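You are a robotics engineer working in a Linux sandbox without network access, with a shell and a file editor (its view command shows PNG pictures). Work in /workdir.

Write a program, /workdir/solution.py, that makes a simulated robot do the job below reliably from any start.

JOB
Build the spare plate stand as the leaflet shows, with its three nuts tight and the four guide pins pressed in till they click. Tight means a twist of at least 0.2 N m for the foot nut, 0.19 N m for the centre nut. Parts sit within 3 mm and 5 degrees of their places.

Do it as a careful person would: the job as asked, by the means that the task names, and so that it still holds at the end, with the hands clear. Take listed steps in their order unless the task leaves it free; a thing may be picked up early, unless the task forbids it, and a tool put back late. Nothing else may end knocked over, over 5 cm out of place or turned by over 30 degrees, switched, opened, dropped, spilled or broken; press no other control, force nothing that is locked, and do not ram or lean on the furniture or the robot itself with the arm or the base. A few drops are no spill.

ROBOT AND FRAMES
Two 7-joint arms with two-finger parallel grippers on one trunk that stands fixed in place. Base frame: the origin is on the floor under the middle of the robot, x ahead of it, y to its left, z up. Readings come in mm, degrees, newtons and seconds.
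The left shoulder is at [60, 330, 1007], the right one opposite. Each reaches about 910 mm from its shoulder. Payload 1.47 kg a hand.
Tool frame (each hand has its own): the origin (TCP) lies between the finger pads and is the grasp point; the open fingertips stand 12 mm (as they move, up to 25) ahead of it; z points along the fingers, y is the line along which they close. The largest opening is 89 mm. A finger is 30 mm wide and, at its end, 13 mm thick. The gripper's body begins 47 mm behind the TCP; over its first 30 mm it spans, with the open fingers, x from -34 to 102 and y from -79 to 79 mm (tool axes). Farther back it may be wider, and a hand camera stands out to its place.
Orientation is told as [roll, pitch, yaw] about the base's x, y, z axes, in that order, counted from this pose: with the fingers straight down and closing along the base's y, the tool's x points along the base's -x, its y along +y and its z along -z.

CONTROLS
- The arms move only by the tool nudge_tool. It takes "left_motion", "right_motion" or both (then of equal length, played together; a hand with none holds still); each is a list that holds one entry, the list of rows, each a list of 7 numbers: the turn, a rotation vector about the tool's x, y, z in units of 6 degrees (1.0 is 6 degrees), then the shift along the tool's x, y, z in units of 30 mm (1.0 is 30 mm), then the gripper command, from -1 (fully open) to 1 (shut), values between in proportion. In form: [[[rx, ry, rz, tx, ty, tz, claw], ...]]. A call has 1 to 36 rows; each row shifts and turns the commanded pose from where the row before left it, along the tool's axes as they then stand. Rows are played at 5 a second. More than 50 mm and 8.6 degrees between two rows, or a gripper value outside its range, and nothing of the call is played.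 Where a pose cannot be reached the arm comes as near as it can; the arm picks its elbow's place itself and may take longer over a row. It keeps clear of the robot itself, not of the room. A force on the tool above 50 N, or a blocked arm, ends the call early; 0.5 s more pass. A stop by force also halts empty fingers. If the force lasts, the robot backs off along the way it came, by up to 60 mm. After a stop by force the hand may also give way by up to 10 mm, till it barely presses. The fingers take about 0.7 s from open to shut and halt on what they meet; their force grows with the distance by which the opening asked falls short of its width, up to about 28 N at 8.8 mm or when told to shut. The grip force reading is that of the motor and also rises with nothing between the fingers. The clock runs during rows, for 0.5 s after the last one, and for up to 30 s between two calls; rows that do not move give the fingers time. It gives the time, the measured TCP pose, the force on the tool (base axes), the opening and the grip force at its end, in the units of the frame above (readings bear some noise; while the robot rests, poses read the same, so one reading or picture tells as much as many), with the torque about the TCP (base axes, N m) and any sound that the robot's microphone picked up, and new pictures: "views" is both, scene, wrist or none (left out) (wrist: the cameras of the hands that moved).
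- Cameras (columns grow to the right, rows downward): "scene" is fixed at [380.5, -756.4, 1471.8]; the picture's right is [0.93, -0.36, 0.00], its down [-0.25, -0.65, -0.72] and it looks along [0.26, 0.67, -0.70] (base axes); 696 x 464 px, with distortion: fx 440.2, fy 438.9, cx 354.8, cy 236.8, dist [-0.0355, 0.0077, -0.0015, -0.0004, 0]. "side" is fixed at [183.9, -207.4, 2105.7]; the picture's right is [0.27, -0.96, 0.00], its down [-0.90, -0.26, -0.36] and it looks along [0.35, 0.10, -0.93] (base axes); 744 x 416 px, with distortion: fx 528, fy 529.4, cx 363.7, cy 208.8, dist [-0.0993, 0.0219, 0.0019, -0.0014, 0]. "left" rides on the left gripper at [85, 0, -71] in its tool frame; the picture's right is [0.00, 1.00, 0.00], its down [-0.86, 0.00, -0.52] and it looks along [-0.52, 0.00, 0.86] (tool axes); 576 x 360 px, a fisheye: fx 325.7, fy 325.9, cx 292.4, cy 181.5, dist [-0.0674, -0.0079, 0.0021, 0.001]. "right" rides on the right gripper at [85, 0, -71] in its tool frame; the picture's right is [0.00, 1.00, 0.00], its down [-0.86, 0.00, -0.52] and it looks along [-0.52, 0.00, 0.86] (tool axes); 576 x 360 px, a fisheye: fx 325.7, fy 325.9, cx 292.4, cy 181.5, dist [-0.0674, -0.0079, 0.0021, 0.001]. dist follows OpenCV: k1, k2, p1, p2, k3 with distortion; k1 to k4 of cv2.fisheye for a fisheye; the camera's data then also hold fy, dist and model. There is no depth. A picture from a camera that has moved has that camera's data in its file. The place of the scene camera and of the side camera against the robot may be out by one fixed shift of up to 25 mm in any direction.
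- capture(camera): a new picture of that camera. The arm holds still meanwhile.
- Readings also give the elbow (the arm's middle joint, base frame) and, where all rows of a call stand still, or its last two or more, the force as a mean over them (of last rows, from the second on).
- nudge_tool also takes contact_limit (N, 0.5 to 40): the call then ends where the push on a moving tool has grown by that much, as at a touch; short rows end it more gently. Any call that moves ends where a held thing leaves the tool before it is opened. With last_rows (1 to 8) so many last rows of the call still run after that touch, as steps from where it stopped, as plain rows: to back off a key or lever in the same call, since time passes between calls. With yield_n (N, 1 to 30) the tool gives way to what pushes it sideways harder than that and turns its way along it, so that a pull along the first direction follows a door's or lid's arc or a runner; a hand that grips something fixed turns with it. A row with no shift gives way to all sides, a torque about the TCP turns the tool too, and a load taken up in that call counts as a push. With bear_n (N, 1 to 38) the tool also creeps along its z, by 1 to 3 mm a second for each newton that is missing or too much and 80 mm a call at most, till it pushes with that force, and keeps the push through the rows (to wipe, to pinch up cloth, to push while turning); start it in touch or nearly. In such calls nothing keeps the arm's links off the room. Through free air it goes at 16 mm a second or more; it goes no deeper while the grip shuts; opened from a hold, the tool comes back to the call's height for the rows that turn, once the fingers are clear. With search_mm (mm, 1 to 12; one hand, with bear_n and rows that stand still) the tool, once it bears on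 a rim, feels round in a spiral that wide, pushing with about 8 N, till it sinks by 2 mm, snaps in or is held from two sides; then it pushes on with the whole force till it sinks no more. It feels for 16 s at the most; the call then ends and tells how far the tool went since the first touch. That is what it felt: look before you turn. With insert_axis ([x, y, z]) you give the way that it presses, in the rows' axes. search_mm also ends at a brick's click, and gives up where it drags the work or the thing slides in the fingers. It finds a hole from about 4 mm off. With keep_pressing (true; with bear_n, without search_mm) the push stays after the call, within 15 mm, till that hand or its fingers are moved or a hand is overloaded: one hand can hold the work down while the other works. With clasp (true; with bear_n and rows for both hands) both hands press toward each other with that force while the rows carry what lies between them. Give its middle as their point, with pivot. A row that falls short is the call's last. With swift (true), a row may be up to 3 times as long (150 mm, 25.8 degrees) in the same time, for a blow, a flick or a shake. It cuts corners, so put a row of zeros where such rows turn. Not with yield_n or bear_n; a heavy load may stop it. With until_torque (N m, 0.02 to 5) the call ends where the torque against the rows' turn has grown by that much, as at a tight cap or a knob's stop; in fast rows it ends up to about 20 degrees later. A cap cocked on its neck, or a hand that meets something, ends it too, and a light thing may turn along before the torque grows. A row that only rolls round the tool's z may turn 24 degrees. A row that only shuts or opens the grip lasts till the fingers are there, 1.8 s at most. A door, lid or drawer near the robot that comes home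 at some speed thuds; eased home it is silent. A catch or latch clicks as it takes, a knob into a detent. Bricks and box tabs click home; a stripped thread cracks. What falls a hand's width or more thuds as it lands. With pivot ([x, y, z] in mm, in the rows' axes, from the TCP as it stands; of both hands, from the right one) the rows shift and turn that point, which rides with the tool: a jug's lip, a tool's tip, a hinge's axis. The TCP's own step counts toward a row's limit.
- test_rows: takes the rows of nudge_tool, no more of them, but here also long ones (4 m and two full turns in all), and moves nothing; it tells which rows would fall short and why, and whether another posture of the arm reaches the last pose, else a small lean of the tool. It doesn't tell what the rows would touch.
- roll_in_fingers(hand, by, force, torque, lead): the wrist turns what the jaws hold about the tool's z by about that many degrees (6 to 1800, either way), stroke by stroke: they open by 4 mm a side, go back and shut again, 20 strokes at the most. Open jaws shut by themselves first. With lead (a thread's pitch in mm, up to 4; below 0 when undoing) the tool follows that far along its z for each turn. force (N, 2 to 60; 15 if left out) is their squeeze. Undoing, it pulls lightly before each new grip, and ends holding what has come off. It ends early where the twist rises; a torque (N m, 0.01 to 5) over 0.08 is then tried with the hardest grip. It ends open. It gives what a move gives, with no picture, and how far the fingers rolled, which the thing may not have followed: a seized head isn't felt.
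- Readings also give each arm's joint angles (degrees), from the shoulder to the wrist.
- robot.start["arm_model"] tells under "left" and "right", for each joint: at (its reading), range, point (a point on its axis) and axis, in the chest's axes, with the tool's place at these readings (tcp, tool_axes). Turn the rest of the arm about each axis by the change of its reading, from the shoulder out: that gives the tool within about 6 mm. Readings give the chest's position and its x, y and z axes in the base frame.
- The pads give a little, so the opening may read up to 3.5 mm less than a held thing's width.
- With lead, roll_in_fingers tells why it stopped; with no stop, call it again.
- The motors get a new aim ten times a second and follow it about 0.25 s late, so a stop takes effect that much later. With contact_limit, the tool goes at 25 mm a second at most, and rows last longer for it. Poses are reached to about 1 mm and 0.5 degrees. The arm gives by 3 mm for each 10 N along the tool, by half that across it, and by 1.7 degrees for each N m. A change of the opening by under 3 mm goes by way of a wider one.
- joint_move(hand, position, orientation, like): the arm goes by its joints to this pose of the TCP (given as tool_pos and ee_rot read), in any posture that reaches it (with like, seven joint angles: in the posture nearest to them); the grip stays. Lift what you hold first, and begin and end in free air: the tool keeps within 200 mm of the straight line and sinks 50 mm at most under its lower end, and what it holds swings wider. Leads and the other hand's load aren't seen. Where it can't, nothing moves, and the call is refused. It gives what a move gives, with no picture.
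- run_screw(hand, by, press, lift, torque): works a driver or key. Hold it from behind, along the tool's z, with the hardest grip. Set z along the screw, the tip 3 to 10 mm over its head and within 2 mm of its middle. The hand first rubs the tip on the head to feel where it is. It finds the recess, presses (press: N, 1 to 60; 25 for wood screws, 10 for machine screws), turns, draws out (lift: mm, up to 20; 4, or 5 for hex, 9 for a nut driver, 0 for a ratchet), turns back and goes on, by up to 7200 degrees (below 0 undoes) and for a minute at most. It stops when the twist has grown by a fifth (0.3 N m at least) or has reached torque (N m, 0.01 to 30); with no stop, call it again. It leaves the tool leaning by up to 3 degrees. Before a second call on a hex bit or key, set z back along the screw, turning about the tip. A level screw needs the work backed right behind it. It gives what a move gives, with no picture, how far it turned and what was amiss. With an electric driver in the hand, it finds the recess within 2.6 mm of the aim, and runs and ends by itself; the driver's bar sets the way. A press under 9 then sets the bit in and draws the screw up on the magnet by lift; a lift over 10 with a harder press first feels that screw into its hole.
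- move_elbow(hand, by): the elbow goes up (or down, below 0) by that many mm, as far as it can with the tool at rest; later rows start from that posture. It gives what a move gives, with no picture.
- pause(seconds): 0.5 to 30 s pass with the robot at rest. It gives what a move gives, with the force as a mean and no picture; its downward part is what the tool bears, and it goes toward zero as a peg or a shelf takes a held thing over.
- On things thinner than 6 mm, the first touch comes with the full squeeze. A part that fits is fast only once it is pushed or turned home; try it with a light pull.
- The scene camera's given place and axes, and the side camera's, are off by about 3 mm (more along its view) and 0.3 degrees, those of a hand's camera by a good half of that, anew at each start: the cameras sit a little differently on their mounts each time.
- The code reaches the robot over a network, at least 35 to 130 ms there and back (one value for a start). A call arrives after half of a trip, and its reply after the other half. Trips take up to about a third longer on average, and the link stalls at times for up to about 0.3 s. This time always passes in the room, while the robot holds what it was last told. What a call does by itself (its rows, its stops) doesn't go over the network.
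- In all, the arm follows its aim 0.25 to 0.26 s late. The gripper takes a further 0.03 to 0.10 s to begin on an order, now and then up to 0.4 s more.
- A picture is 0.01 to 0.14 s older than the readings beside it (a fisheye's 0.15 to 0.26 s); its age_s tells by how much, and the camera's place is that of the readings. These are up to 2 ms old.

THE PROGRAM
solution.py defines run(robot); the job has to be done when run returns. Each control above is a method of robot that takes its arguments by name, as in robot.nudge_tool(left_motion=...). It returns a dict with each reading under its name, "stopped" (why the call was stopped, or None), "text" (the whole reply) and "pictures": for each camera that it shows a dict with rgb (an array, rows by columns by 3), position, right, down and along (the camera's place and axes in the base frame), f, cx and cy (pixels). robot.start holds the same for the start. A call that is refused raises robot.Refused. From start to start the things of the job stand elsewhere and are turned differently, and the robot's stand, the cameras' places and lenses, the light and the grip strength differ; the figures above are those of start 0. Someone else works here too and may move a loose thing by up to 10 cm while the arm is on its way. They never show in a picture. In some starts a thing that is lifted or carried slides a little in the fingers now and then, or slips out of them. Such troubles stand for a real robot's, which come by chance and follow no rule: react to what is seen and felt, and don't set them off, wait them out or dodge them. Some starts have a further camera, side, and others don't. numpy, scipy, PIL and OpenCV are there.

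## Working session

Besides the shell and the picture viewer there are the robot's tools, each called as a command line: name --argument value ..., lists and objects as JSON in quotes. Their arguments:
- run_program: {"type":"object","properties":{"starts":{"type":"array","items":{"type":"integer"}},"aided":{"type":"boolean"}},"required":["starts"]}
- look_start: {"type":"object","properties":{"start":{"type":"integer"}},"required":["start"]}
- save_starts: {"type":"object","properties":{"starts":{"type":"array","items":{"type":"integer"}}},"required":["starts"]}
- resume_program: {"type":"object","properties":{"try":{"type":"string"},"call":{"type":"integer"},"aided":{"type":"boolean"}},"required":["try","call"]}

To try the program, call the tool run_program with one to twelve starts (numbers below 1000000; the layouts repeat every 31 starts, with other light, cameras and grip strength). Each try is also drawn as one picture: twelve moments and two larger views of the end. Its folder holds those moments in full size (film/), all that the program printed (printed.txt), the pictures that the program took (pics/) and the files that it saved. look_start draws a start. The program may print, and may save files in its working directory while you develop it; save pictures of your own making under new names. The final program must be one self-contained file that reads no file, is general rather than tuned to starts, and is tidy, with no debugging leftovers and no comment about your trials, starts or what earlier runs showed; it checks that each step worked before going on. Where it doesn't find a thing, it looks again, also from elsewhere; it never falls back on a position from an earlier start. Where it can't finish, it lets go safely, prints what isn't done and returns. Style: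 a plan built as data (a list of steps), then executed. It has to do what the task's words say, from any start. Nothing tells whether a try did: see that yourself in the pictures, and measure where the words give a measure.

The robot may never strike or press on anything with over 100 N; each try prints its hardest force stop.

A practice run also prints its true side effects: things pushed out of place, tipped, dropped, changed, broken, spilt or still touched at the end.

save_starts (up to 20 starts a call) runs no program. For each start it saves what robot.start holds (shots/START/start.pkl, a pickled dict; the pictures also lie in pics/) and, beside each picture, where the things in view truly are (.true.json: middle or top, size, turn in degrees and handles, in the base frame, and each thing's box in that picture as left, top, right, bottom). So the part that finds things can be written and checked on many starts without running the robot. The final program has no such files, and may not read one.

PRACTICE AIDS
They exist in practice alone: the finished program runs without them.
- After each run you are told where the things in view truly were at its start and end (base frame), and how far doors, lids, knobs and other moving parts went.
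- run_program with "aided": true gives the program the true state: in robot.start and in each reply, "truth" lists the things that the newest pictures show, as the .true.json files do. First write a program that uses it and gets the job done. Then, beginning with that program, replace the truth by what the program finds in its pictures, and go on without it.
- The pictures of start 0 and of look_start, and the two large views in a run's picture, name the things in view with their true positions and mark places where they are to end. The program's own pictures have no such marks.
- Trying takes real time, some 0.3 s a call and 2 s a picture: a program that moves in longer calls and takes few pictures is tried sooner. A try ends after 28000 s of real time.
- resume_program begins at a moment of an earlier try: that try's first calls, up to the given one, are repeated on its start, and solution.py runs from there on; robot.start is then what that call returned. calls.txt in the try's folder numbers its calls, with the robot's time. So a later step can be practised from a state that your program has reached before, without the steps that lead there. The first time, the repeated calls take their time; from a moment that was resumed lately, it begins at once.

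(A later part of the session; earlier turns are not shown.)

```bash
cd /workdir; cat dev/src/c_vision.py dev/src/d_arm.py
```

```text
# ---------------------------------------------------------------- pictures

# Log colour against the table's: red over green, blue over green, brightness.
PALETTE = (("table", 0.0, 0.0, -0.1), ("table", 0.02, 0.0, -0.7), ("metal", 0.23, 0.06, 0.1), ("dark", 0.2, 0.13, -0.65),
           ("blue", -0.2, 0.5, -0.3), ("red", 1.2, -0.1, -0.9), ("orange", 0.62, -0.8, 0.0), ("wood", 0.47, -0.25, 0.0))
UNKNOWN = len(PALETTE)


class View:
    """One picture of a hand camera, with the solids of the hand that may stand in its way."""

    def __init__(self, picture, fingers, mount, offset=0.0):
        axes = np.array([picture["right"], picture["down"], picture["along"]], float).T
        self.given = frame(np.add(picture["position"], offset))
        self.given[:3, :3] = Rotation.from_matrix(axes).as_matrix()
        self.focal, self.middle = np.array([picture["f"], picture["fy"]]), np.array([picture["cx"], picture["cy"]])
        self.lens = np.append(np.array(picture["dist"])[::-1], 1)
        self.fingers, self.mount = fingers, mount
        self.image = np.sqrt(np.asarray(picture["rgb"], np.float32) + 4)
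        self.size = np.array(self.image.shape[1::-1])
        self.labels = self.classify(picture["rgb"])
        self.labels[~self.holds(np.indices(self.size).T, 0)] = UNKNOWN
        self.blank(self.labels, fingers)

    @property
    def pose(self):
        return self.given @ self.mount

    @staticmethod
    def classify(rgb):
        red, green, blue = cv2.split(np.log(cv2.GaussianBlur(np.asarray(rgb, np.float32), (0, 0), 0.7) + 4))
        colour = np.stack([red - green, blue - green, green], -1)
        table = (np.abs(colour[..., 0] + 0.22) < 0.11) & (np.abs(colour[..., 1] + 0.14) < 0.12) & (green > 4)
        colour -= np.median(colour[table], axis=0) if table.sum() > 500 else (-0.2, -0.14, 4.9)
        return np.argmin([norm((colour - entry[1:]) * (1, 1, 0.25), axis=-1) for entry in PALETTE], axis=0).astype(np.uint8)

    def project(self, points):
        pose = self.pose
        seen = (points - pose[:3, 3]) @ pose[:3, :3]
        radius = np.hypot(seen[..., 0], seen[..., 1]) + 1e-9
        angle = np.minimum(np.arctan2(radius, seen[..., 2]), 1.4)
        return seen[..., :2] * (angle * np.polyval(self.lens, angle ** 2) / radius)[..., None] * self.focal + self.middle

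    def holds(self, pixels, border=4):
        return ((pixels > border) & (pixels < self.size - 1 - border)).all(axis=-1) & (norm(pixels - self.middle, axis=-1) < 310)

    def blank(self, labels, solids):
        """Marks the pixels that these solids cover as unknown."""
        covered = np.zeros_like(labels)
        for solid in solids:
            cv2.fillConvexPoly(covered, cv2.convexHull(np.round(self.project(solid.rims(15)[:, 0])).astype(np.int32)), 1)
        labels[cv2.dilate(covered, np.ones((5, 5), np.uint8)) > 0] = UNKNOWN

    def sample(self, pixels):
        return cv2.remap(self.image, pixels.astype(np.float32), None, cv2.INTER_CUBIC, borderMode=cv2.BORDER_REPLICATE)

    def find_edges(self, pixels, normals, reach):
        """For each pixel, the offset along its normal to the nearest clear edge, and that edge's contrast."""
        offsets = np.arange(-reach - 1.5, reach + 1.6, 0.5)
        line = pixels[:, None] + offsets[:, None] * normals[:, None]
        sideways = normals[:, None, ::-1] * (1, -1)
        profile = sum(self.sample(line + side * sideways) for side in (-1, 0, 1)) / 3
        slope = norm(profile[:, 4:] - profile[:, :-4], axis=2)
        before, here, after = slope[:, :-2], slope[:, 1:-1], slope[:, 2:]
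        peaks = np.where((here >= before) & (here > after), here, 0)
        best = np.argmax(np.minimum(peaks, 2.5) * np.exp(-(offsets[3:-3] / reach) ** 2), axis=1)
        before, here, after, contrast = (a[np.arange(len(best)), best] for a in (before, here, after, peaks))
        return offsets[3:-3][best] + np.clip(0.25 * (after - before) / (2 * here - before - after + 1e-6), -0.5, 0.5), contrast


def outline(kind, pose, view, others):
    """The points of a thing's edges that a view shows, and their directions, in the thing's frame."""
    eye = apply(inv(pose), view.pose[:3, 3])
    places, one, two = kind.edges.transpose(1, 0, 2)
    rows = [(places, np.cross(one, two), one + two)]
    for solid in kind.solids:
        centre, (radius, _, half) = solid.poses[0, :3, 3], solid.halves[0]
        distance = norm((eye - centre)[:2])
        if solid.rounds[0] and distance > 2 * radius:
            for side in (1, -1):
                out = frame(yaw=heading(eye - centre) + side * math.degrees(math.acos(radius / distance)))[:3, 0]
                line = centre + radius * out + np.arange(1 - half, half, 2)[:, None] * (0, 0, 1)
                rows.append((line, np.tile((0, 0, 1), (len(line), 1)), np.tile(out, (len(line), 1))))
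    places, directions, outward = (np.concatenate(column) for column in zip(*rows))
    keep = view.holds(view.project(apply(pose, places))) & (kind.faint.distance(places) > 0)
    keep &= ~(kind.solids.at(pose) + others + view.fingers).hides(view.pose[:3, 3], apply(pose, places + (0.3 + kind.bevel) * outward))
    return places[keep], directions[keep]


def align(kind, views, others, place, freedom, reaches):
    """Finds the amounts for which the thing's edges, set out by place(amounts), meet those in the views.

    Returns the amounts and the share of the expected edge points that the views confirm.
    """
    freedom = np.array(freedom, float)
    amounts, support = np.zeros(len(freedom)), 0.0
    for reach in reaches:
        pose, sightings = place(amounts), []
        for view in views:
            points, directions = outline(kind, pose, view, others)
            if len(points):
                pixels = view.project(apply(pose, points))
                normals = (view.project(apply(pose, points + directions)) - pixels)[:, ::-1] * (1, -1)
                normals /= norm(normals, axis=1, keepdims=True) + 1e-9
                offsets, contrast = view.find_edges(pixels, normals, reach)
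                sightings.append((view, points, normals, (pixels * normals).sum(axis=1) + offsets, contrast))
        if sum(len(s[1]) for s in sightings) < 12:
            return amounts, 0.0
        contrast = np.concatenate([s[4] for s in sightings])

        def errors(trial):
            pose = place(trial)
            return np.concatenate([(view.project(apply(pose, points)) * normals).sum(axis=1) - edge
                                   for view, points, normals, edge, _ in sightings])

        error = errors(amounts)
        slopes = np.array([(errors(amounts + step) - error) * 100 for step in np.diag(freedom) / 100]).T
        change = np.zeros(len(freedom))
        for _ in range(6):
            weight = np.clip(contrast - 0.2, 0, 1) / (1 + ((error + slopes @ change) / (0.3 * reach)) ** 2)
            change = -np.linalg.solve(slopes.T @ (weight[:, None] * slopes) + 4 * np.eye(len(freedom)),
                                      slopes.T @ (weight * error) + 4 * amounts / (freedom + 1e-9))
        amounts = amounts + change * freedom
        support = np.mean((np.abs(error + slopes @ change) < 1.2) & (contrast > 0.35))
    return amounts, support


def refine(kind, pose, views, others, freedom, reaches=(8, 5, 3, 2, 2), pivot=None):
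    """Fits a thing's pose to the views. Freedom is how far it may shift and turn in the pivot's frame."""
    pivot = frame(pose[:3, 3], heading(pose[:3, 0])) if pivot is None else pivot
    inside = inv(pivot) @ pose

    def place(amounts):
        return pivot @ twist(amounts) @ inside

    amounts, support = align(kind, views, others, place, freedom, reaches)
    return place(amounts), support


def calibrate(pose, views, others):
    """Finds how a camera really sits on its hand from its views of the base. Returns that and the base's pose."""
    def place(amounts):
        for view in views:
            view.mount = twist(amounts[3:])
        return pose @ frame((amounts[0], amounts[1], 0), amounts[2])

    amounts, support = align(BASE, views, others, place, (10, 10, 3, 2, 2, 2, 0.2, 0.2, 0.2), (6, 4, 3, 2, 2))
    return twist(amounts[3:]), place(amounts), support


class Chart:
    """What the views show over a region of the table, on level planes, with known things left out."""
    CELL = 2.0

    def __init__(self, views, xs, ys):
        self.views, self.labels = views, [view.labels.copy() for view in views]
        xs, ys = (low + self.CELL * np.arange(4 * int((high - low) / self.CELL / 4)) for low, high in (xs, ys))
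        self.grid = np.stack(np.meshgrid(xs, ys, [0.0]), -1)[:, :, 0]
        self.pixels = {}

    def leave_out(self, solids):
        for view, labels in zip(self.views, self.labels):
            view.blank(labels, solids)

    def level(self, height):
        """The label that each view gives to each cell of a plane."""
        if height not in self.pixels:
            sparse = cv2.resize(self.grid, None, fx=0.25, fy=0.25) + (0, 0, TABLE + height)
            self.pixels[height] = [cv2.resize(view.project(sparse).astype(np.float32), None, fx=4, fy=4) for view in self.views]
        return np.array([cv2.remap(labels, pixels, None, cv2.INTER_NEAREST, borderValue=UNKNOWN)
                         for labels, pixels in zip(self.labels, self.pixels[height])])

    def share(self, height, colours):
        """For each cell, the share of the views with one of the colours there, and whether any view shows it."""
        labels = self.level(height)
        known = (labels != UNKNOWN).sum(axis=0)
        wanted = np.array([entry[0] in colours for entry in PALETTE] + [False])[labels].sum(axis=0)
        return (wanted / np.maximum(known, 1)).astype(np.float32), known > 0

    def candidates(self, kind, posture, count=4):
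        """The poses at which a thing lying in this posture best matches the colours, best first."""
        skin, solids, holes = apply(posture, kind.skin), kind.solids.at(posture), kind.holes.at(posture)
        half = int(norm(skin[:, :2], axis=1).max() / self.CELL) + 7
        cells = np.stack(np.meshgrid(*2 * [np.arange(-half, half + 1) * self.CELL], [0.0]), -1).reshape(-1, 3)
        tops = np.zeros(len(cells))
        for height in np.arange(2, skin[:, 2].max() + 1, 2):
            tops[solids.distance(cells + (0, 0, height - 1)) < 0] = height
        filled = (holes.distance(cells + np.outer(tops - 1, (0, 0, 1))) > 0).reshape(2 * half + 1, -1)
        tops, layers = tops.reshape(filled.shape), []
        for height in np.unique(tops[tops > 0]):
            face, above = np.uint8(tops == height), np.uint8(tops >= height)
            if face.sum() > 0.12 * (tops > 0).sum():
                own, known = self.share(height, kind.colours)
                table = np.minimum(2 * self.share(height, ("table",))[0], 1)
                ring = cv2.dilate(face, np.ones((9, 9))) > cv2.dilate(above, np.ones((3, 3)))
                layers += [(face * filled, np.where(known, own, 0.45), 1.0), (ring, np.where(known, table, 0.5), 0.7)]
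        level = abs(posture[2, 2]) > 0.9
        yaws = [0.0] if kind.is_round and level else np.arange(0, 180 if level else 360, min(12, 200 / half))
        best, best_yaw = np.zeros(self.grid.shape[:2], np.float32), np.zeros(self.grid.shape[:2])
        for yaw in yaws:
            turn, score = cv2.getRotationMatrix2D((half, half), -float(yaw), 1), 0
            for mask, values, weight in layers:
                mask = cv2.warpAffine(mask.astype(np.float32), turn, mask.shape)
                score = score + weight * cv2.filter2D(values, -1, mask / mask.sum(), borderType=cv2.BORDER_CONSTANT)
            score = score / sum(layer[2] for layer in layers)
            best_yaw[score > best], best = yaw, np.maximum(best, score)
        found = []
        for _ in range(count):
            cell = np.unravel_index(best.argmax(), best.shape)
            found.append((best[cell], frame(self.grid[cell] + (0, 0, TABLE), best_yaw[cell]) @ posture))
            best[norm(self.grid - self.grid[cell], axis=-1) < max(0.6 * half * self.CELL, 14)] = 0
        return found


# ---------------------------------------------------------------- the arms

FINGERS_DOWN = np.diag([-1.0, 1.0, -1.0, 1.0])
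OPEN = 89.0
CAMERA, CAMERA_AXIS = np.array([85.0, 0.0, -71.0]), np.array([-0.515, 0.0, 0.857])
PALM = (block((-32, 32), (-53, 53), (-47, -150)) + block((-9, 9), (-86, 86), (-45, -90)) + block((-58, -32), (-18, 18), (-78, -117))
        + block((70, 110), (-16, 16), (-62, -99)) + block((32, 80), (-10, 10), (-85, -135)) + rod(84, (-150, -290))).grown(3)
UPPER_ARM, FOREARM, ELBOW_BENDS, WRIST_BACK, WRIST_OFFSET, LINK_RADIUS = 297.7, 351.2, (10.16, 12.75), 247.0, 76.0, 55.0
FULL_STRETCH = 640.0
GIVE = np.array([0.2, 0.2, 0.3])


def tool(place, yaw=0.0, pitch=0.0, roll=0.0):
    return frame(place, yaw, pitch, roll) @ FINGERS_DOWN


def tool_angles(pose):
    """Yaw, pitch and roll of a tool pose."""
    return Rotation.from_matrix((pose @ FINGERS_DOWN)[:3, :3]).as_euler("ZYX", degrees=True)


def fingertip(opening):
    """How far the fingertips stand ahead of the TCP."""
    return float(np.interp(opening, (0, 13, 26, 45, 67, 89), (24.3, 25.3, 25.0, 23.5, 19.5, 12.5)))


def fingers(opening):
    tip, inner = fingertip(opening), opening / 2
    return union(block((-half, half), (side * inner, side * (inner + thick)), zs) for side in (1, -1)
                 for half, thick, zs in ((15, 13, (tip, tip - 34)), (15, 21, (tip - 34, tip - 46)), (13, 32, (tip - 46, -50))))


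def camera_pose(target, distance, yaw=180.0, pitch=31.0):
    """The tool pose at which its camera looks at a target from a distance; straight down unless told otherwise."""
    return tool(target, yaw, pitch) @ frame(-CAMERA - distance * CAMERA_AXIS)


def side_of(hand):
    return 1 if hand == "left" else -1


def shoulder(hand):
    return np.array([60.0, 330.0 * side_of(hand), 1007.0])


def outward(hand, place):
    """The tool's yaw at which the last joint is in the middle of its range."""
    return 180 + heading(place - shoulder(hand))


class Posture:
    """How an arm stands, elbow up, for each of a list of tool poses."""

    def __init__(self, hand, poses):
        poses = np.reshape(poses, (-1, 4, 4))
        across, along = poses[:, :3, 0], poses[:, :3, 2]
        hub = poses[:, :3, 3] - WRIST_BACK * along - shoulder(hand)
        forearm = np.column_stack([hub[:, :2], -0.5 * norm(hub[:, :2], axis=1)])

        def dot(a, b):
            return (a * b).sum(axis=1)

        def square_to_tool(vector):
            return vector - dot(vector, along)[:, None] * along

        def pointing(rise):
            return np.column_stack([np.cos(rise) * np.cos(bearing), np.cos(rise) * np.sin(bearing), np.sin(rise)])

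        ahead = square_to_tool(hub * (1, 1, 0))
        ahead /= norm(ahead, axis=1, keepdims=True)
        for _ in range(8):
            offset = square_to_tool(forearm)
            offset += np.maximum(0.3 - dot(offset, ahead), 0)[:, None] * ahead
            offset /= norm(offset, axis=1, keepdims=True)
            wrist = hub - WRIST_OFFSET * offset
            self.stretch = norm(wrist, axis=1)
            span = np.clip(self.stretch, 60, UPPER_ARM + FOREARM - 0.01)
            bearing, rise = np.arctan2(wrist[:, 1], wrist[:, 0]), np.arcsin(wrist[:, 2] / self.stretch)
            upper = np.arccos((UPPER_ARM ** 2 + span ** 2 - FOREARM ** 2) / (2 * UPPER_ARM * span))
            lower = np.arccos((FOREARM ** 2 + span ** 2 - UPPER_ARM ** 2) / (2 * FOREARM * span))
            forearm = pointing(rise - lower - math.radians(ELBOW_BENDS[1]))
        level, hinge, sign = np.cross((0, 0, 1), pointing(0 * rise)), np.cross(offset, along), -side_of(hand)
        self.joints = np.degrees(np.column_stack([
            sign * bearing, np.pi / 2 - rise - upper, 0 * rise, upper + lower,
            sign * np.arctan2(dot(np.cross(level, hinge), forearm), dot(level, hinge)), np.arctan2(dot(forearm, offset), dot(forearm, along)),
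            sign * np.arctan2(dot(np.cross(offset, across), along), dot(offset, across))]))
        self.joints += (0, -ELBOW_BENDS[0], 0, sum(ELBOW_BENDS), 0, 0, 0)
        self.links = shoulder(hand) + wrist[:, None] - np.array([0, 60, 120])[:, None] * forearm[:, None]

    @property
    def strain(self):
        """How near the arm is to its limits: 0 at ease, infinite beyond them."""
        _, _, _, elbow, roll, bend, spin = self.joints.T
        used = np.array([(self.stretch - 600) / (FULL_STRETCH - 600), (elbow - 145) / 20, (np.abs(roll) - 60) / 50,
                         (35 - bend) / 55, (bend - 125) / 25, (np.abs(spin) - 100) / 50]).clip(0)
        return np.where(used.max(axis=0) > 1, np.inf, (used ** 2).sum(axis=0) + np.abs(spin) / 400)


def within_reach(hand, poses):
    """The poses, each drawn toward the shoulder as far as the arm needs."""
    poses = np.array(poses)
    for _ in range(4):
        inward = (shoulder(hand) - poses[:, :3, 3]) * (1, 1, 0)
        excess = np.maximum(Posture(hand, poses).stretch - FULL_STRETCH + 0.5, 0)
        poses[:, :3, 3] += inward * (1.05 * excess / norm(inward, axis=1))[:, None]
    return list(poses)


def line(hand, start, end, step=40.0, turn=7.5):
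    """Poses along the straight way from one pose to another, never winding the wrist through its limit."""
    first, last = tool_angles(start), tool_angles(end)
    for angles, pose in ((first, start), (last, end)):
        middle = outward(hand, pose[:3, 3])
        angles[0] = middle + wrap(angles[0] - middle)
    way = end[:3, 3] - start[:3, 3]
    count = max(1, math.ceil(max(norm(way) / step, norm(last - first) / turn)))
    return [tool(start[:3, 3] + way * t, *(first + (last - first) * t)) for t in np.arange(1, count + 1) / count]


class Arm:
    def __init__(self, robot, hand):
        self.robot, self.hand, self.reply = robot, hand, robot.start
        self.opening, self.mount, self.offset = OPEN, np.eye(4), np.zeros(3)
        self.clicks = 0

    def call(self, control, **arguments):
        try:
            self.reply = getattr(self.robot, control)(**arguments)
        except self.robot.Refused as refusal:
            raise Trouble(f"a move of the {self.hand} arm was refused: {refusal}") from None
        self.clicks += any(sound in self.reply["text"].partition("heard:")[2] for sound in ("snap", "click"))

    def read(self, name):
        return np.array(self.reply[f"{self.hand}_{name}"], float)

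    @property
    def pose(self):
        return tool(self.read("tool_pos") + self.offset, *self.read("ee_rot")[::-1])

    @property
    def width(self):
        return float(self.read("gripper_width"))

    @property
    def force(self):
        return self.read("ft_force")

    def torque_about(self, point):
        """The torque on the tool about the vertical through a point, in N m."""
        return self.read("torque")[2] + np.cross(self.pose[:3, 3] - point, self.force)[2] / 1000

    def play(self, poses, openings=None, **options):
        """Moves through the poses, starting from the measured one. Returns why it was stopped, if it was."""
        openings = openings or [self.opening] * len(poses)
        rows, last = [], self.pose
        lead = line(self.hand, last, poses[0], 45, 8.2)[:-1]
        for pose, opening in zip(lead + list(poses), openings[:1] * len(lead) + openings):
            change, last = inv(last) @ pose, pose
            turn = Rotation.from_matrix(change[:3, :3]).as_rotvec(degrees=True)
            rows.append(np.round([*turn / 6, *change[:3, 3] / 30, np.clip(1 - 2 * opening / OPEN, -1, 1)], 6).tolist())
        for first in range(0, len(rows), 36):
            self.call("nudge_tool", **{f"{self.hand}_motion": [rows[first:first + 36]]}, **options)
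            if self.reply["stopped"]:
                break
        self.opening = openings[-1]
        if "left the tool" in (self.reply["stopped"] or ""):
            raise Trouble(f"the part slipped out of the {self.hand} hand")
        return self.reply["stopped"]

    def follow(self, poses, openings=None):
        stopped = self.play(poses, openings)
        if stopped:
            raise Trouble(f"the {self.hand} arm was {stopped}")

    def go(self, pose, step=20.0):
        self.follow(line(self.hand, self.pose, pose, step))

    def feel(self, pose, limit, step=15.0):
        """Goes straight toward a pose until the tool meets that much resistance. Returns whether it did."""
        return bool(self.play(line(self.hand, self.pose, pose, step), contact_limit=limit))

    def ease(self):
        """Gives way to what pushes on the tool, so that nothing is left under strain."""
        if norm(self.force) > 2.5:
            self.play([shifted(self.pose, self.force * GIVE)])

    def settle(self, pose, tolerance, point=(0, 0, 0)):
        """Goes to a pose nearby, and again while a point that rides with the tool reads too far off."""
        for _ in range(3):
            if norm((apply(pose, point) - apply(self.pose, point)) * (1, 1, 0.6)) > tolerance or turn_between(pose, self.pose) > 1:
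                self.go(pose)

    def grip(self, opening):
        self.play([self.pose], [opening])

    def wait(self, seconds=0.5):
        self.call("pause", seconds=seconds)

    def swing(self, pose):
        """Goes to a pose through free air by the joints, ending with the elbow up."""
        self.call("joint_move", hand=self.hand, position=pose[:3, 3].tolist(), orientation=tool_angles(pose)[::-1].tolist(),
                  like=Posture(self.hand, pose).joints[0].tolist())

    def look(self):
        self.wait()
        picture = self.robot.capture(camera=self.hand)["pictures"][self.hand]
        return View(picture, fingers(self.width).grown(1.5).at(self.pose), self.mount, self.offset)
```

```bash
cd /workdir; cat dev/src/e_bench.py dev/src/f_planner.py; cat dev/debug.py
```

```text
# ---------------------------------------------------------------- what is where

class Bench:
    """The model of the table and of all things on it."""

    def __init__(self):
        self.things, self.last_seen = [], {}
        self.room = block((200, 1500), (-1500, 1500), (TABLE - 100, TABLE))
        self.xs, self.ys = (200.0, 1150.0), (-850.0, 850.0)

    def all(self, kind, loose=None):
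        return [thing for thing in self.things if thing.kind is kind and loose in (None, thing.loose)]

    def missing(self, kinds):
        return [kind for kind in kinds if len(self.all(kind)) < kind.count]

    def forget(self, thing):
        self.things.remove(thing)
        self.last_seen[thing.kind] = np.append(thing.place[:2], TABLE)

    def solids(self, *but):
        return union(thing.solids for thing in self.things if thing not in but)

    def obstacles(self, *but):
        """The room and all things but those named, the loose ones with a margin round them."""
        return self.room + union(thing.solids.grown(2.0 * (thing.loose and thing.kind is not REST))
                                 for thing in self.things if thing not in but)

    def measure_room(self, views):
        """Finds the table's edges, the wall behind it and the leaflet's sloping board."""
        chart = Chart(views, self.xs, self.ys)
        table = cv2.morphologyEx(np.uint8(chart.share(0, ("table",))[0] > 0.3), cv2.MORPH_OPEN, np.ones((3, 3)))
        _, regions, stats, _ = cv2.connectedComponentsWithStats(table)
        cells = chart.grid[regions == 1 + stats[1:, cv2.CC_STAT_AREA].argmax()]
        self.xs, self.ys = (tuple(np.percentile(cells[:, axis], (0.2, 99.8))) for axis in (0, 1))
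        self.room += block((self.xs[1], self.xs[1] + 200), (-1500, 1500), (0, 2000))
        self.discover(views, [LEAFLET], threshold=1.1)
        for leaflet in self.all(LEAFLET):
            facing = leaflet.pose @ frame(yaw=0 if leaflet.pose[0, 1] > 0 else 180)
            self.things.append(Thing(LEAFLET_BOARD, facing, loose=False))

    def discover(self, views, kinds, around=None, threshold=1.42):
        """Looks in the views for the missing things of these kinds, all over the table or near a point."""
        xs, ys = (self.xs[0] - 30, self.xs[1] + 30), (self.ys[0] - 30, self.ys[1] + 30)
        if around is not None:
            xs, ys = ((max(low, at - 240), min(high, at + 240)) for (low, high), at in zip((xs, ys), around))
        chart = Chart(views, xs, ys)
        chart.leave_out(self.solids())
        for kind in kinds:
            while self.missing([kind]):
                best, best_score = None, threshold
                for match, pose in chart.candidates(kind, frame((0, 0, 8 if kind is CARRIER else 0)), 3):
                    if match + 1 > best_score < 1.7 and match > 0.6:
                        pose, support = self.fit(Thing(kind, pose), views, 8)
                        if match + support > best_score and self.is_free(kind, pose):
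                            best, best_score = pose, match + support
                if best is None:
                    break
                self.things.append(Thing(kind, best, loose=kind not in (BASE, LEAFLET)))
                chart.leave_out(kind.solids.at(best))

    def is_free(self, kind, pose):
        """Whether a thing could lie at this pose without sharing its room with another."""
        return np.mean(self.solids().distance(apply(pose, kind.skin)) < 0.5) < 0.3

    def move_stand(self, thing, pose):
        """Takes a new sighting of one piece of the stand for a move of all of it."""
        change = frame(pose[:3, 3] * (1, 1, 0), heading(pose[:3, 0])) @ inv(frame(thing.place * (1, 1, 0), heading(thing.pose[:3, 0])))
        for piece in self.things:
            if piece.kind in (BASE, *PARTS) and not piece.loose:
                piece.pose = change @ piece.pose
        thing.pose = pose

    def fit(self, thing, views, slack):
        """The pose of a thing on the table that best meets the views, and how well they confirm it."""
        lean = slack / 2 if thing.kind is CARRIER else 0
        freedom = (slack, slack, lean, lean, lean, 0 if thing.kind.is_round else slack)
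        distance = min(norm(view.pose[:3, 3] - thing.place) for view in views)
        first = np.clip(slack * 325 / distance, 6, 14)
        return refine(thing.kind, thing.pose, views, self.solids(thing), freedom, (first, first * 0.6, 3, 2, 2))

    def is_gone(self, thing, view):
        """Whether a view shows bare table where the thing's upper faces should be."""
        points = apply(thing.pose, thing.kind.skin)
        solids = thing.solids
        points = points[(solids.distance(points + (0, 0, 1)) > 0.7) & (solids.distance(points - (0, 0, 1)) <= 0.01)]
        pixels = view.project(points)
        seen = view.holds(pixels, 8) & ~(self.solids() + view.fingers).hides(view.pose[:3, 3], points + (0, 0, 0.5))
        if seen.sum() < max(4, 0.3 * len(points)):
            return False
        columns, rows = np.round(pixels[seen]).astype(int).T
        names = np.array([entry[0] for entry in PALETTE] + [""])[view.labels[rows, columns]]
        return np.mean(names == "table") > 0.55

    def review(self, view):
        """Forgets the loose things that the view shows to have left their places, and looks for them nearby."""
        gone = [thing for thing in self.things
                if thing.loose and norm(thing.place - view.pose[:3, 3]) < 520 and self.is_gone(thing, view)]
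        for thing in gone:
            self.forget(thing)
        for thing in gone:
            self.discover([view], [thing.kind], thing.place, threshold=1.5)
        return gone


# ---------------------------------------------------------------- planning

HOVER = 60.0
SWING = rod(220, (0, 50), pair(178))
LEANS = (0, *(sign * lean for lean in (10, 18, 25, 32, 39, 46, 55, 65) for sign in (1, -1)))


@dataclass(eq=False)
class Grip:
    """A way to hold a part: the tool's pose in the part's frame, and the fingers' gap while holding and when open."""
    pose: np.ndarray
    width: float
    opening: float
    cost: float


def grips(width, floors, offsets=(0,), yaw=0, slack=(12, 6), cost=0.0):
    """Grips across one pair of faces, leaning about the line of closing, with the fingers' lowest corner at a floor."""
    found = []
    for (rank, floor), offset, pitch, gap in itertools.product(enumerate(floors), offsets, LEANS, slack):
        lean, side = abs(pitch), 1 if pitch < 0 else -1
        pose = tool((0, 0, 0), 0, pitch)
        corner = np.array([offset - side * 15 * (1 - lean / 45), 0, floor])
        pose[:3, 3] = corner - pose[:3, :3] @ (15 * side, 0, fingertip(width))
        found.append(Grip(frame(yaw=yaw) @ pose, width, min(width + gap, OPEN),
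                          cost + (lean / (25 if pitch > 0 else 19)) ** 2 + abs(offset) / 40 + 0.6 * rank + 0.5 * (gap < 10)))
    return found


GRIPS = {
    COLUMN: grips(42, (85, 100)) + grips(80, (104,), yaw=90, slack=(9,), cost=3),
    SLIDE: grips(43, (57,), (0, -15, 15)) + grips(81, (57,), yaw=90, slack=(8,), cost=4),
    CARRIER: grips(48, (2.0, 4.0), (0, -20, 20)),
    RAIL: grips(18, (2.5,), (0, -30, 30, -42, 42)),
    FOOT_NUT: grips(28, (2.5,)),
    CENTRE_NUT: grips(26, (3.0,)),
    PIN: grips(14, (13, 19), (0, -8, 8)),
}
# Grips set askew, whose closing turns a part that lies crosswise at the end of the arm's reach.
SKEW_GRIPS = {kind: [replace(grip, width=OPEN - 2) for yaw in yaws for grip in grips(width, floors, yaw=yaw, slack=(OPEN,))]
              for kind, width, floors, yaws in ((SLIDE, 43, (48, 57), (-22, 22, -32, 32)), (RAIL, 18, (3,), (-30, 30, -45, 45)))}


@dataclass(eq=False)
class Move:
    """One carrying of a part: which hand, how it holds the part, and the part's pose at the end."""
    thing: Thing
    hand: str
    grip: Grip
    held: np.ndarray
    goal: np.ndarray
    cost: float
    purpose: str = "fit"


def symmetries(kind):
    return np.array([frame(yaw=yaw) for yaw in range(0, 360, 15 if kind.is_round else 180)])


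def room_around(hand, poses, riding, solids, rise=0.0):
    """For each tool pose and each solid, the room left by the palm, the forearm and what else rides with the tool."""
    links = Posture(hand, poses).links
    forearm = solids.distances(links.reshape(-1, 3)).T.reshape(*links.shape[:2], -1).min(axis=1) - LINK_RADIUS
    return np.minimum((PALM + riding).gaps(poses, solids, rise), forearm)


def crowding(hand, poses, grip, solids, rise, own=Solids()):
    """How tight it is to come down to each pose, close, open and rise again: 0 with room to spare, infinite if impossible."""
    room = np.concatenate([room_around(hand, poses, fingers(grip.opening) + fingers(grip.width + 1), solids, rise),
                           room_around(hand, poses, fingers(grip.opening), own.grown(-0.5), rise)], axis=1)
    return np.where(room.min(axis=1) < 0.6, np.inf, 3 * ((1 - room / 5).clip(0) ** 2).sum(axis=1))


class Options:
    """The costs of holding a part with one hand at each of a set of poses, worked out only as far as needed."""

    def __init__(self, hand, choices, poses, solids, rise, own=Solids()):
        self.hand, self.choices, self.poses, self.rise, self.own = hand, choices, poses, rise, own
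        self.solids = solids.near(poses[0, :3, 3], 480)
        self.tools = poses[None] @ np.array([grip.pose for grip in choices])[:, None]
        self.strain = np.maximum(*(Posture(hand, raised(self.tools, by)).strain for by in (0, rise))).reshape(len(choices), -1)

    def best(self, index, limit):
        """The cheapest pose for a grip and its cost, which is infinite if there is none under the limit."""
        costs = np.where(self.strain[index] < limit, self.strain[index], np.inf)
        possible = np.isfinite(costs)
        if possible.any():
            costs[possible] += crowding(self.hand, self.tools[index, possible], self.choices[index], self.solids, self.rise, self.own)
        return self.poses[costs.argmin()], costs.min()


def plan_carry(bench, thing, goals, rise, limit=30.0):
    """The best way to carry a thing to one of the goals in one go, or None."""
    choices, turns, others, best = GRIPS[thing.kind], symmetries(thing.kind), bench.obstacles(thing), None
    for hand in HANDS:
        picks = Options(hand, choices, thing.pose @ turns, others, HOVER, thing.solids)
        puts = Options(hand, choices, np.concatenate([goal @ turns for goal in goals]), others, rise)
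        bounds = np.array([grip.cost for grip in choices]) + picks.strain.min(axis=1) + puts.strain.min(axis=1)
        for index in np.argsort(bounds):
            grip = choices[index]
            if bounds[index] + 2 >= limit:
                break
            end, put_cost = puts.best(index, limit - grip.cost - picks.strain[index].min())
            start, pick_cost = picks.best(index, limit - grip.cost - put_cost)
            if grip.cost + pick_cost + put_cost < limit:
                limit, turn = grip.cost + pick_cost + put_cost, inv(thing.pose) @ start
                best = Move(thing, hand, grip, turn @ grip.pose, end @ inv(turn), limit)
    return best


def free_poses(bench, thing):
    """Groups of poses on bare table, those with most room and nearest to both arms first."""
    kind, others = thing.kind, bench.solids(thing)
    if kind.height > 50:
        others += SWING.at(bench.all(BASE)[0].pose)
    edge = 30 + kind.radius / 2
    xs, ys = (np.arange(low + edge, high - edge, 20) for low, high in (bench.xs, bench.ys))
    spots = np.stack(np.meshgrid(xs, ys, [TABLE]), -1).reshape(-1, 3)
    room = others.distance(spots + (0, 0, 6)) - kind.radius
    costs = np.max([norm(spots - shoulder(hand), axis=1) for hand in HANDS], axis=0) - 4 * room.clip(max=40)
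    for _ in range(14):
        spot = spots[costs.argmin()]
        costs[norm(spots - spot, axis=1) < 50] = np.inf
        poses = np.array([frame(spot, yaw) for yaw in range(0, 1 if kind.is_round else 180, 30)])
        poses = poses[kind.solids.gaps(poses, others).min(axis=1) > 12]
        if len(poses):
            yield list(poses)


def plan_staging(bench, thing, works, limit=30.0):
    """The best way to set a thing down elsewhere on the table so that works() then holds, or None."""
    start, best = thing.pose, None
    for poses in free_poses(bench, thing):
        move = plan_carry(bench, thing, poses, HOVER, best.cost - 2 if best else limit)
        if move:
            thing.pose = move.goal
            best = replace(move, purpose="stage") if works() else best
            thing.pose = start
    return best


def plan_clearing(bench, places, works, *but):
    """A way to move aside one loose part near one of the places so that works() then holds, or None."""
    def distance(thing):
        return thing.solids.distance(places).min()

    for thing in sorted(bench.things, key=distance):
        if thing.loose and thing.kind in PARTS and thing not in but and distance(thing) < 250:
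            bench.things.remove(thing)
            helps = works()
            bench.things.append(thing)
            move = helps and plan_staging(bench, thing, works)
            if move:
                return move
    return None


def plan_twist(bench, thing):
    """A skew grip that turns a thing where it lies, or None."""
    choices, best = SKEW_GRIPS.get(thing.kind), None
    swept = rod(2 * thing.kind.radius, (1, 10)).gaps(thing.pose[None], bench.solids(thing))
    for hand in HANDS if choices and swept.min() > 0 else ():
        picks = Options(hand, choices, thing.pose @ symmetries(thing.kind), bench.obstacles(thing), HOVER, thing.solids)
        for index, grip in enumerate(choices):
            start, cost = picks.best(index, 10)
            if cost + grip.cost < (best.cost if best else np.inf):
                best = Move(thing, hand, grip, inv(thing.pose) @ start @ grip.pose, thing.pose, cost + grip.cost, "twist")
    return best


def plan_move(bench, things, goal, rise):
    """The next move that brings one of the things to the goal or nearer to it, or None."""
    best = None
    for thing in sorted(things, key=lambda thing: norm(thing.place - goal[:3, 3])):
        best = plan_carry(bench, thing, [goal], rise, best.cost - 1 if best else 30) or best
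    if best and best.cost < 9:
        return best
    for thing in things:
        limit = best.cost - 3 if best else 30

        def works():
            return plan_carry(bench, thing, [goal], rise, limit)

        move = plan_staging(bench, thing, works, limit) or plan_clearing(bench, [thing.place, goal[:3, 3]], works, thing)
        if move:
            return move
    return best or next(filter(None, (plan_twist(bench, thing) for thing in things)), None)


def plan_strokes(bench, kind, seated, *but):
    """The hand, the grip and the run of yaws with which a nut is best turned down to its seat, or None."""
    best, best_score = None, -np.inf
    solids = bench.obstacles(*but).near(seated[:3, 3], 400)
    for hand, grip in itertools.product(HANDS, GRIPS[kind]):
        if grip.cost > 3 or grip.opening < grip.width + 10:
            continue
        yaws = outward(hand, seated[:3, 3]) + np.arange(140, -141, -10)
        poses = np.array([frame(seated[:3, 3], yaw) @ grip.pose for yaw in yaws])
        costs = Posture(hand, poses).strain + crowding(hand, poses, grip, solids, 25)
        for first, steps in itertools.product(range(len(yaws)), range(4, 13)):
            run = costs[first:first + steps + 1]
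            score = 4 * math.log(steps) - run.max() - grip.cost / 2
            if len(run) > steps and score > best_score:
                best, best_score = (hand, grip, yaws[first], yaws[first + steps]), score
    return best


def paths(hand, start, end):
    """Ways up, across and down: low ones first, then with slanting legs, then bent toward the robot."""
    low = max(start[2, 3], end[2, 3])
    for pull, top, slant in itertools.product((0, 120), np.arange(low, max(low, 1120) + 1, 30), (0, 1)):
        ends = [shifted(pose, (*(-slant * min(top - pose[2, 3], 120) * pose[:2, 2]), top - pose[2, 3])) for pose in (start, end)]
        stops = [start, ends[0], *(shifted(pose, (-pull, 0, 0)) for pose in ends), ends[1], end]
        yield np.array(within_reach(hand, [start] + [pose for a, b in zip(stops, stops[1:]) if not np.allclose(a, b)
                                                     for pose in line(hand, a, b, 36)]))


def route(hand, start, end, riding, solids):
    """A path that keeps the hand and what it holds well clear of everything."""
    ends = room_around(hand, np.array([start, end]), riding, solids)
    if ends[1].min() < -2:
        raise Trouble("there is no room for the hand")
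    best, most = None, -np.inf
    for path in paths(hand, start, end):
        room = room_around(hand, path, riding, solids)
        away = norm(path[:, :3, 3] - path[[0, -1], None, :3, 3], axis=2)
        needed, wanted = (np.minimum(cap, (ends[:, None].clip(max=near) - 1 + gain * away[..., None]).min(axis=0))
                          for cap, near, gain in ((6, 3, 0.02), (28, 8, 0.25)))
        spare = (room - wanted).min()
        if (room >= needed).all() and spare > most + 2:
            best, most = list(path[1:]) or [end], spare
        if most >= -2:
            break
    if best is None:
        raise Trouble("there is no clear path")
    return best


# ======== dev only
import pickle, time, base64, zlib, traceback, sys
np.set_printoptions(precision=2, suppress=True, linewidth=200)
LOG = []
DEV = dict(calls=CALL0, job=None, t=0, truth={})
def note(*a):
    print(f"  [{DEV['calls']} {DEV['t']:.0f}]", *[np.round(x, 2) if isinstance(x, (float, np.ndarray)) else x for x in a], flush=True)
def six(P):
    return np.r_[P[:3, 3], Rotation.from_matrix(P[:3, :3]).as_euler('xyz', degrees=True)]
class Spy:
    def __init__(s, robot): s.r = robot; s.start = robot.start; s.Refused = robot.Refused
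    def __getattr__(s, name):
        def call(**k):
            r = getattr(s.r, name)(**k); DEV['calls'] += 1; DEV['t'] = r.get('time', DEV['t']) or DEV['t']
            h = 'left' if 'left_motion' in k else 'right' if 'right_motion' in k else k.get('hand') or (DEV['job'].arm.hand if DEV['job'].arm else 'left')
            if name == 'capture':
                DEV['pic'] = r['pictures'][k['camera']]; DEV['truth'] = r.get('truth')
            else:
                extra = [l[:160] for l in r['text'].split('\n') if l and not l.startswith(('left_', 'right_', 'time', 'chest', 'left joints', 'right joints', 'stopped in', 'stops so far'))]
                opts = {a: b for a, b in k.items() if 'motion' not in a and a not in ('hand', 'like', 'position', 'orientation')}
                n = len(k[h + '_motion'][0]) if name == 'nudge_tool' else ''
                msg = f"{name[:5]} {h[0]}{n} {opts or ''} {r[h + '_tool_pos']} {r[h + '_ee_rot']} F{r[h + '_ft_force']} T{r[h + '_torque']} w{r[h + '_gripper_width']} {r[h + '_finger_force']} {(r['stopped'] or '').replace('stopped in ', 'STOP ').replace(' hand', '').replace('the force on the tool changed by as much as was asked', 'contact').replace('; the commanded pose is now the measured one', '')[:170]} {extra or ''}"
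                CALLS.write(f"{DEV['calls']} {DEV['t']} {msg}\n"); CALLS.flush()
            return r
        return call
CALLS = open('trace.txt', 'w')
_print = print
def print(*a, **k):
    k.pop('flush', None); _print(*a, **k, file=CALLS); CALLS.flush()
    if not (a and str(a[0]).startswith('  [')): _print(*a, **k)
_look = Arm.look
def look(self):
    v = _look(self); j = DEV['job']
    LOG.append(dict(call=DEV['calls'], hand=self.hand, pic=DEV['pic'], pose=self.pose, width=self.width, mount=self.mount, offset=self.offset, truth=DEV['truth'], by=sys._getframe(1).f_code.co_name,
                    things=[(t.kind.name, t.pose.copy(), t.loose, t is j.load) for t in j.bench.things]))
    return v
Arm.look = look
_refine = refine
def refine(kind, pose, views, *a, **k):
    P, s = _refine(kind, pose, views, *a, **k)
    who = sys._getframe(1).f_code.co_name; who2 = sys._getframe(2).f_code.co_name
    if who2 != 'discover' and who != 'see_load' and who2 != 'see_load':
        ref = k.get('pivot', frame(pose[:3, 3])); ref = frame(pose[:3, 3]) @ np.block([[ref[:3, :3], np.zeros((3, 1))], [np.zeros((1, 3)), np.ones((1, 1))]])
        note('fit', who2, who, kind.name, six(P), 'change', six(inv(ref) @ P @ inv(pose) @ ref), 'sup', float(s))
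        if LOG: LOG[-1].setdefault('fits', []).append((kind.name, pose.copy(), P.copy(), s, who))
    return P, s
_see = Job.see_load
def see_load(self, view):
    guess = self.arm.pose @ inv(self.usual_grasp); ref = frame(guess[:3, 3], tool_angles(self.arm.pose)[0]); s = -1.0
    try:
        s = _see(self, view); return s
    finally:
        P = self.load.pose
        tr = [(t['centre'], t['yaw'], t['tilt']) for t in DEV['truth'] or [] if t['name'].split()[-1] == self.load.kind.name.split()[-1] and norm(np.array(t['centre']) - apply(P, (0, 0, self.load.kind.height / 2))) < 45]
        note('load', self.load.kind.name, 'change', six(inv(ref) @ P @ inv(guess) @ ref), 'sup', float(s), 'mid', apply(P, (0, 0, self.load.kind.height / 2)), *tr)
        LOG[-1].setdefault('fits', []).append((self.load.kind.name, guess.copy(), P.copy(), s, 'load'))
Job.see_load = see_load
_plan_move = plan_move
def plan_move(*a, **k):
    t = time.process_time(); m = _plan_move(*a, **k)
    if m: note('plan', m.purpose, m.hand, m.thing.kind.name, six(m.thing.pose), 'lean', tool_angles(m.grip.pose)[1], 'cost', float(m.cost), 'goal', m.goal[:3, 3], 'cpu', time.process_time() - t)
    return m
KINDS = {k.name: k for k in globals().values() if isinstance(k, Kind)}
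def seats(): return list({id(d): d for st in FULL_PLAN for d in st[2:] if isinstance(d, Seat)}.values())
def freeze(job):
    b = job.bench
    return dict(things=[(t.kind.name, t.pose, t.loose) for t in b.things], room=(b.room.poses, b.room.halves, b.room.rounds), xs=b.xs, ys=b.ys,
                seated={(s.kind.name, s.place): b.things.index(t) for s, t in job.seated.items() if t in b.things}, arm=job.arm and job.arm.hand,
                arms={h: (a.opening, a.mount, a.offset) for h, a in job.arms.items()})
def thaw(job, d):
    b = job.bench; b.things = [Thing(KINDS[n], p, l) for n, p, l in d['things']]; b.room = Solids(*d['room']); b.xs, b.ys = d['xs'], d['ys']
    job.seated = {s: b.things[d['seated'][s.kind.name, s.place]] for s in seats() if (s.kind.name, s.place) in d['seated']}
    job.arm = job.arms.get(d['arm'])
    for h, a in job.arms.items(): a.opening, a.mount, a.offset = d['arms'][h]
FULL_PLAN = list(PLAN); STATES = {}
def wrapped(i, title, action):
    def f(job, *d):
        print(f"STEP {i} call {DEV['calls']} t {DEV['t']:.0f} real {time.time() - T0:.0f} {title}", flush=True) if VERBOSE else note(f'STEP {i} {title}')
        STATES.setdefault(i, (DEV['calls'], freeze(job))); pickle.dump(STATES, open('states.pkl', 'wb'))
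        action(job, *d)
        if i == 1:
            for t in job.bench.things: note(t.kind.name, six(t.pose))
            note('mounts', *[np.r_[six(a.mount), a.offset] for a in job.arms.values()])
    return f
PLAN = [(st[0], wrapped(i, st[0], st[1]), *st[2:]) for i, st in enumerate(PLAN) if i not in SKIP and FIRST <= i < (LAST or 99)]
_init = Job.__init__
def init(self, robot):
    _init(self, robot); DEV['job'] = self
    if STATE: thaw(self, pickle.loads(zlib.decompress(base64.b64decode(STATE))))
Job.__init__ = init
_run = run
def run(robot):
    global T0
    T0 = time.time()
    try:
        (EXPERIMENT if 'EXPERIMENT' in globals() else _run)(Spy(robot))
    except Exception:
        print(traceback.format_exc()[-500:])
    print(f"END call {DEV['calls']} t {DEV['t']:.0f} real {time.time() - T0:.0f} cpu {time.process_time():.0f}")
    try: STATES['end'] = (DEV['calls'], freeze(DEV['job'])); pickle.dump(STATES, open('states.pkl', 'wb'))
    except Exception: pass
    for e in LOG: e['pic'] = dict(e['pic'], rgb=cv2.imencode('.png', np.asarray(e['pic']['rgb'], np.uint8))[1])
    pickle.dump(LOG, open('views.pkl', 'wb'))
```

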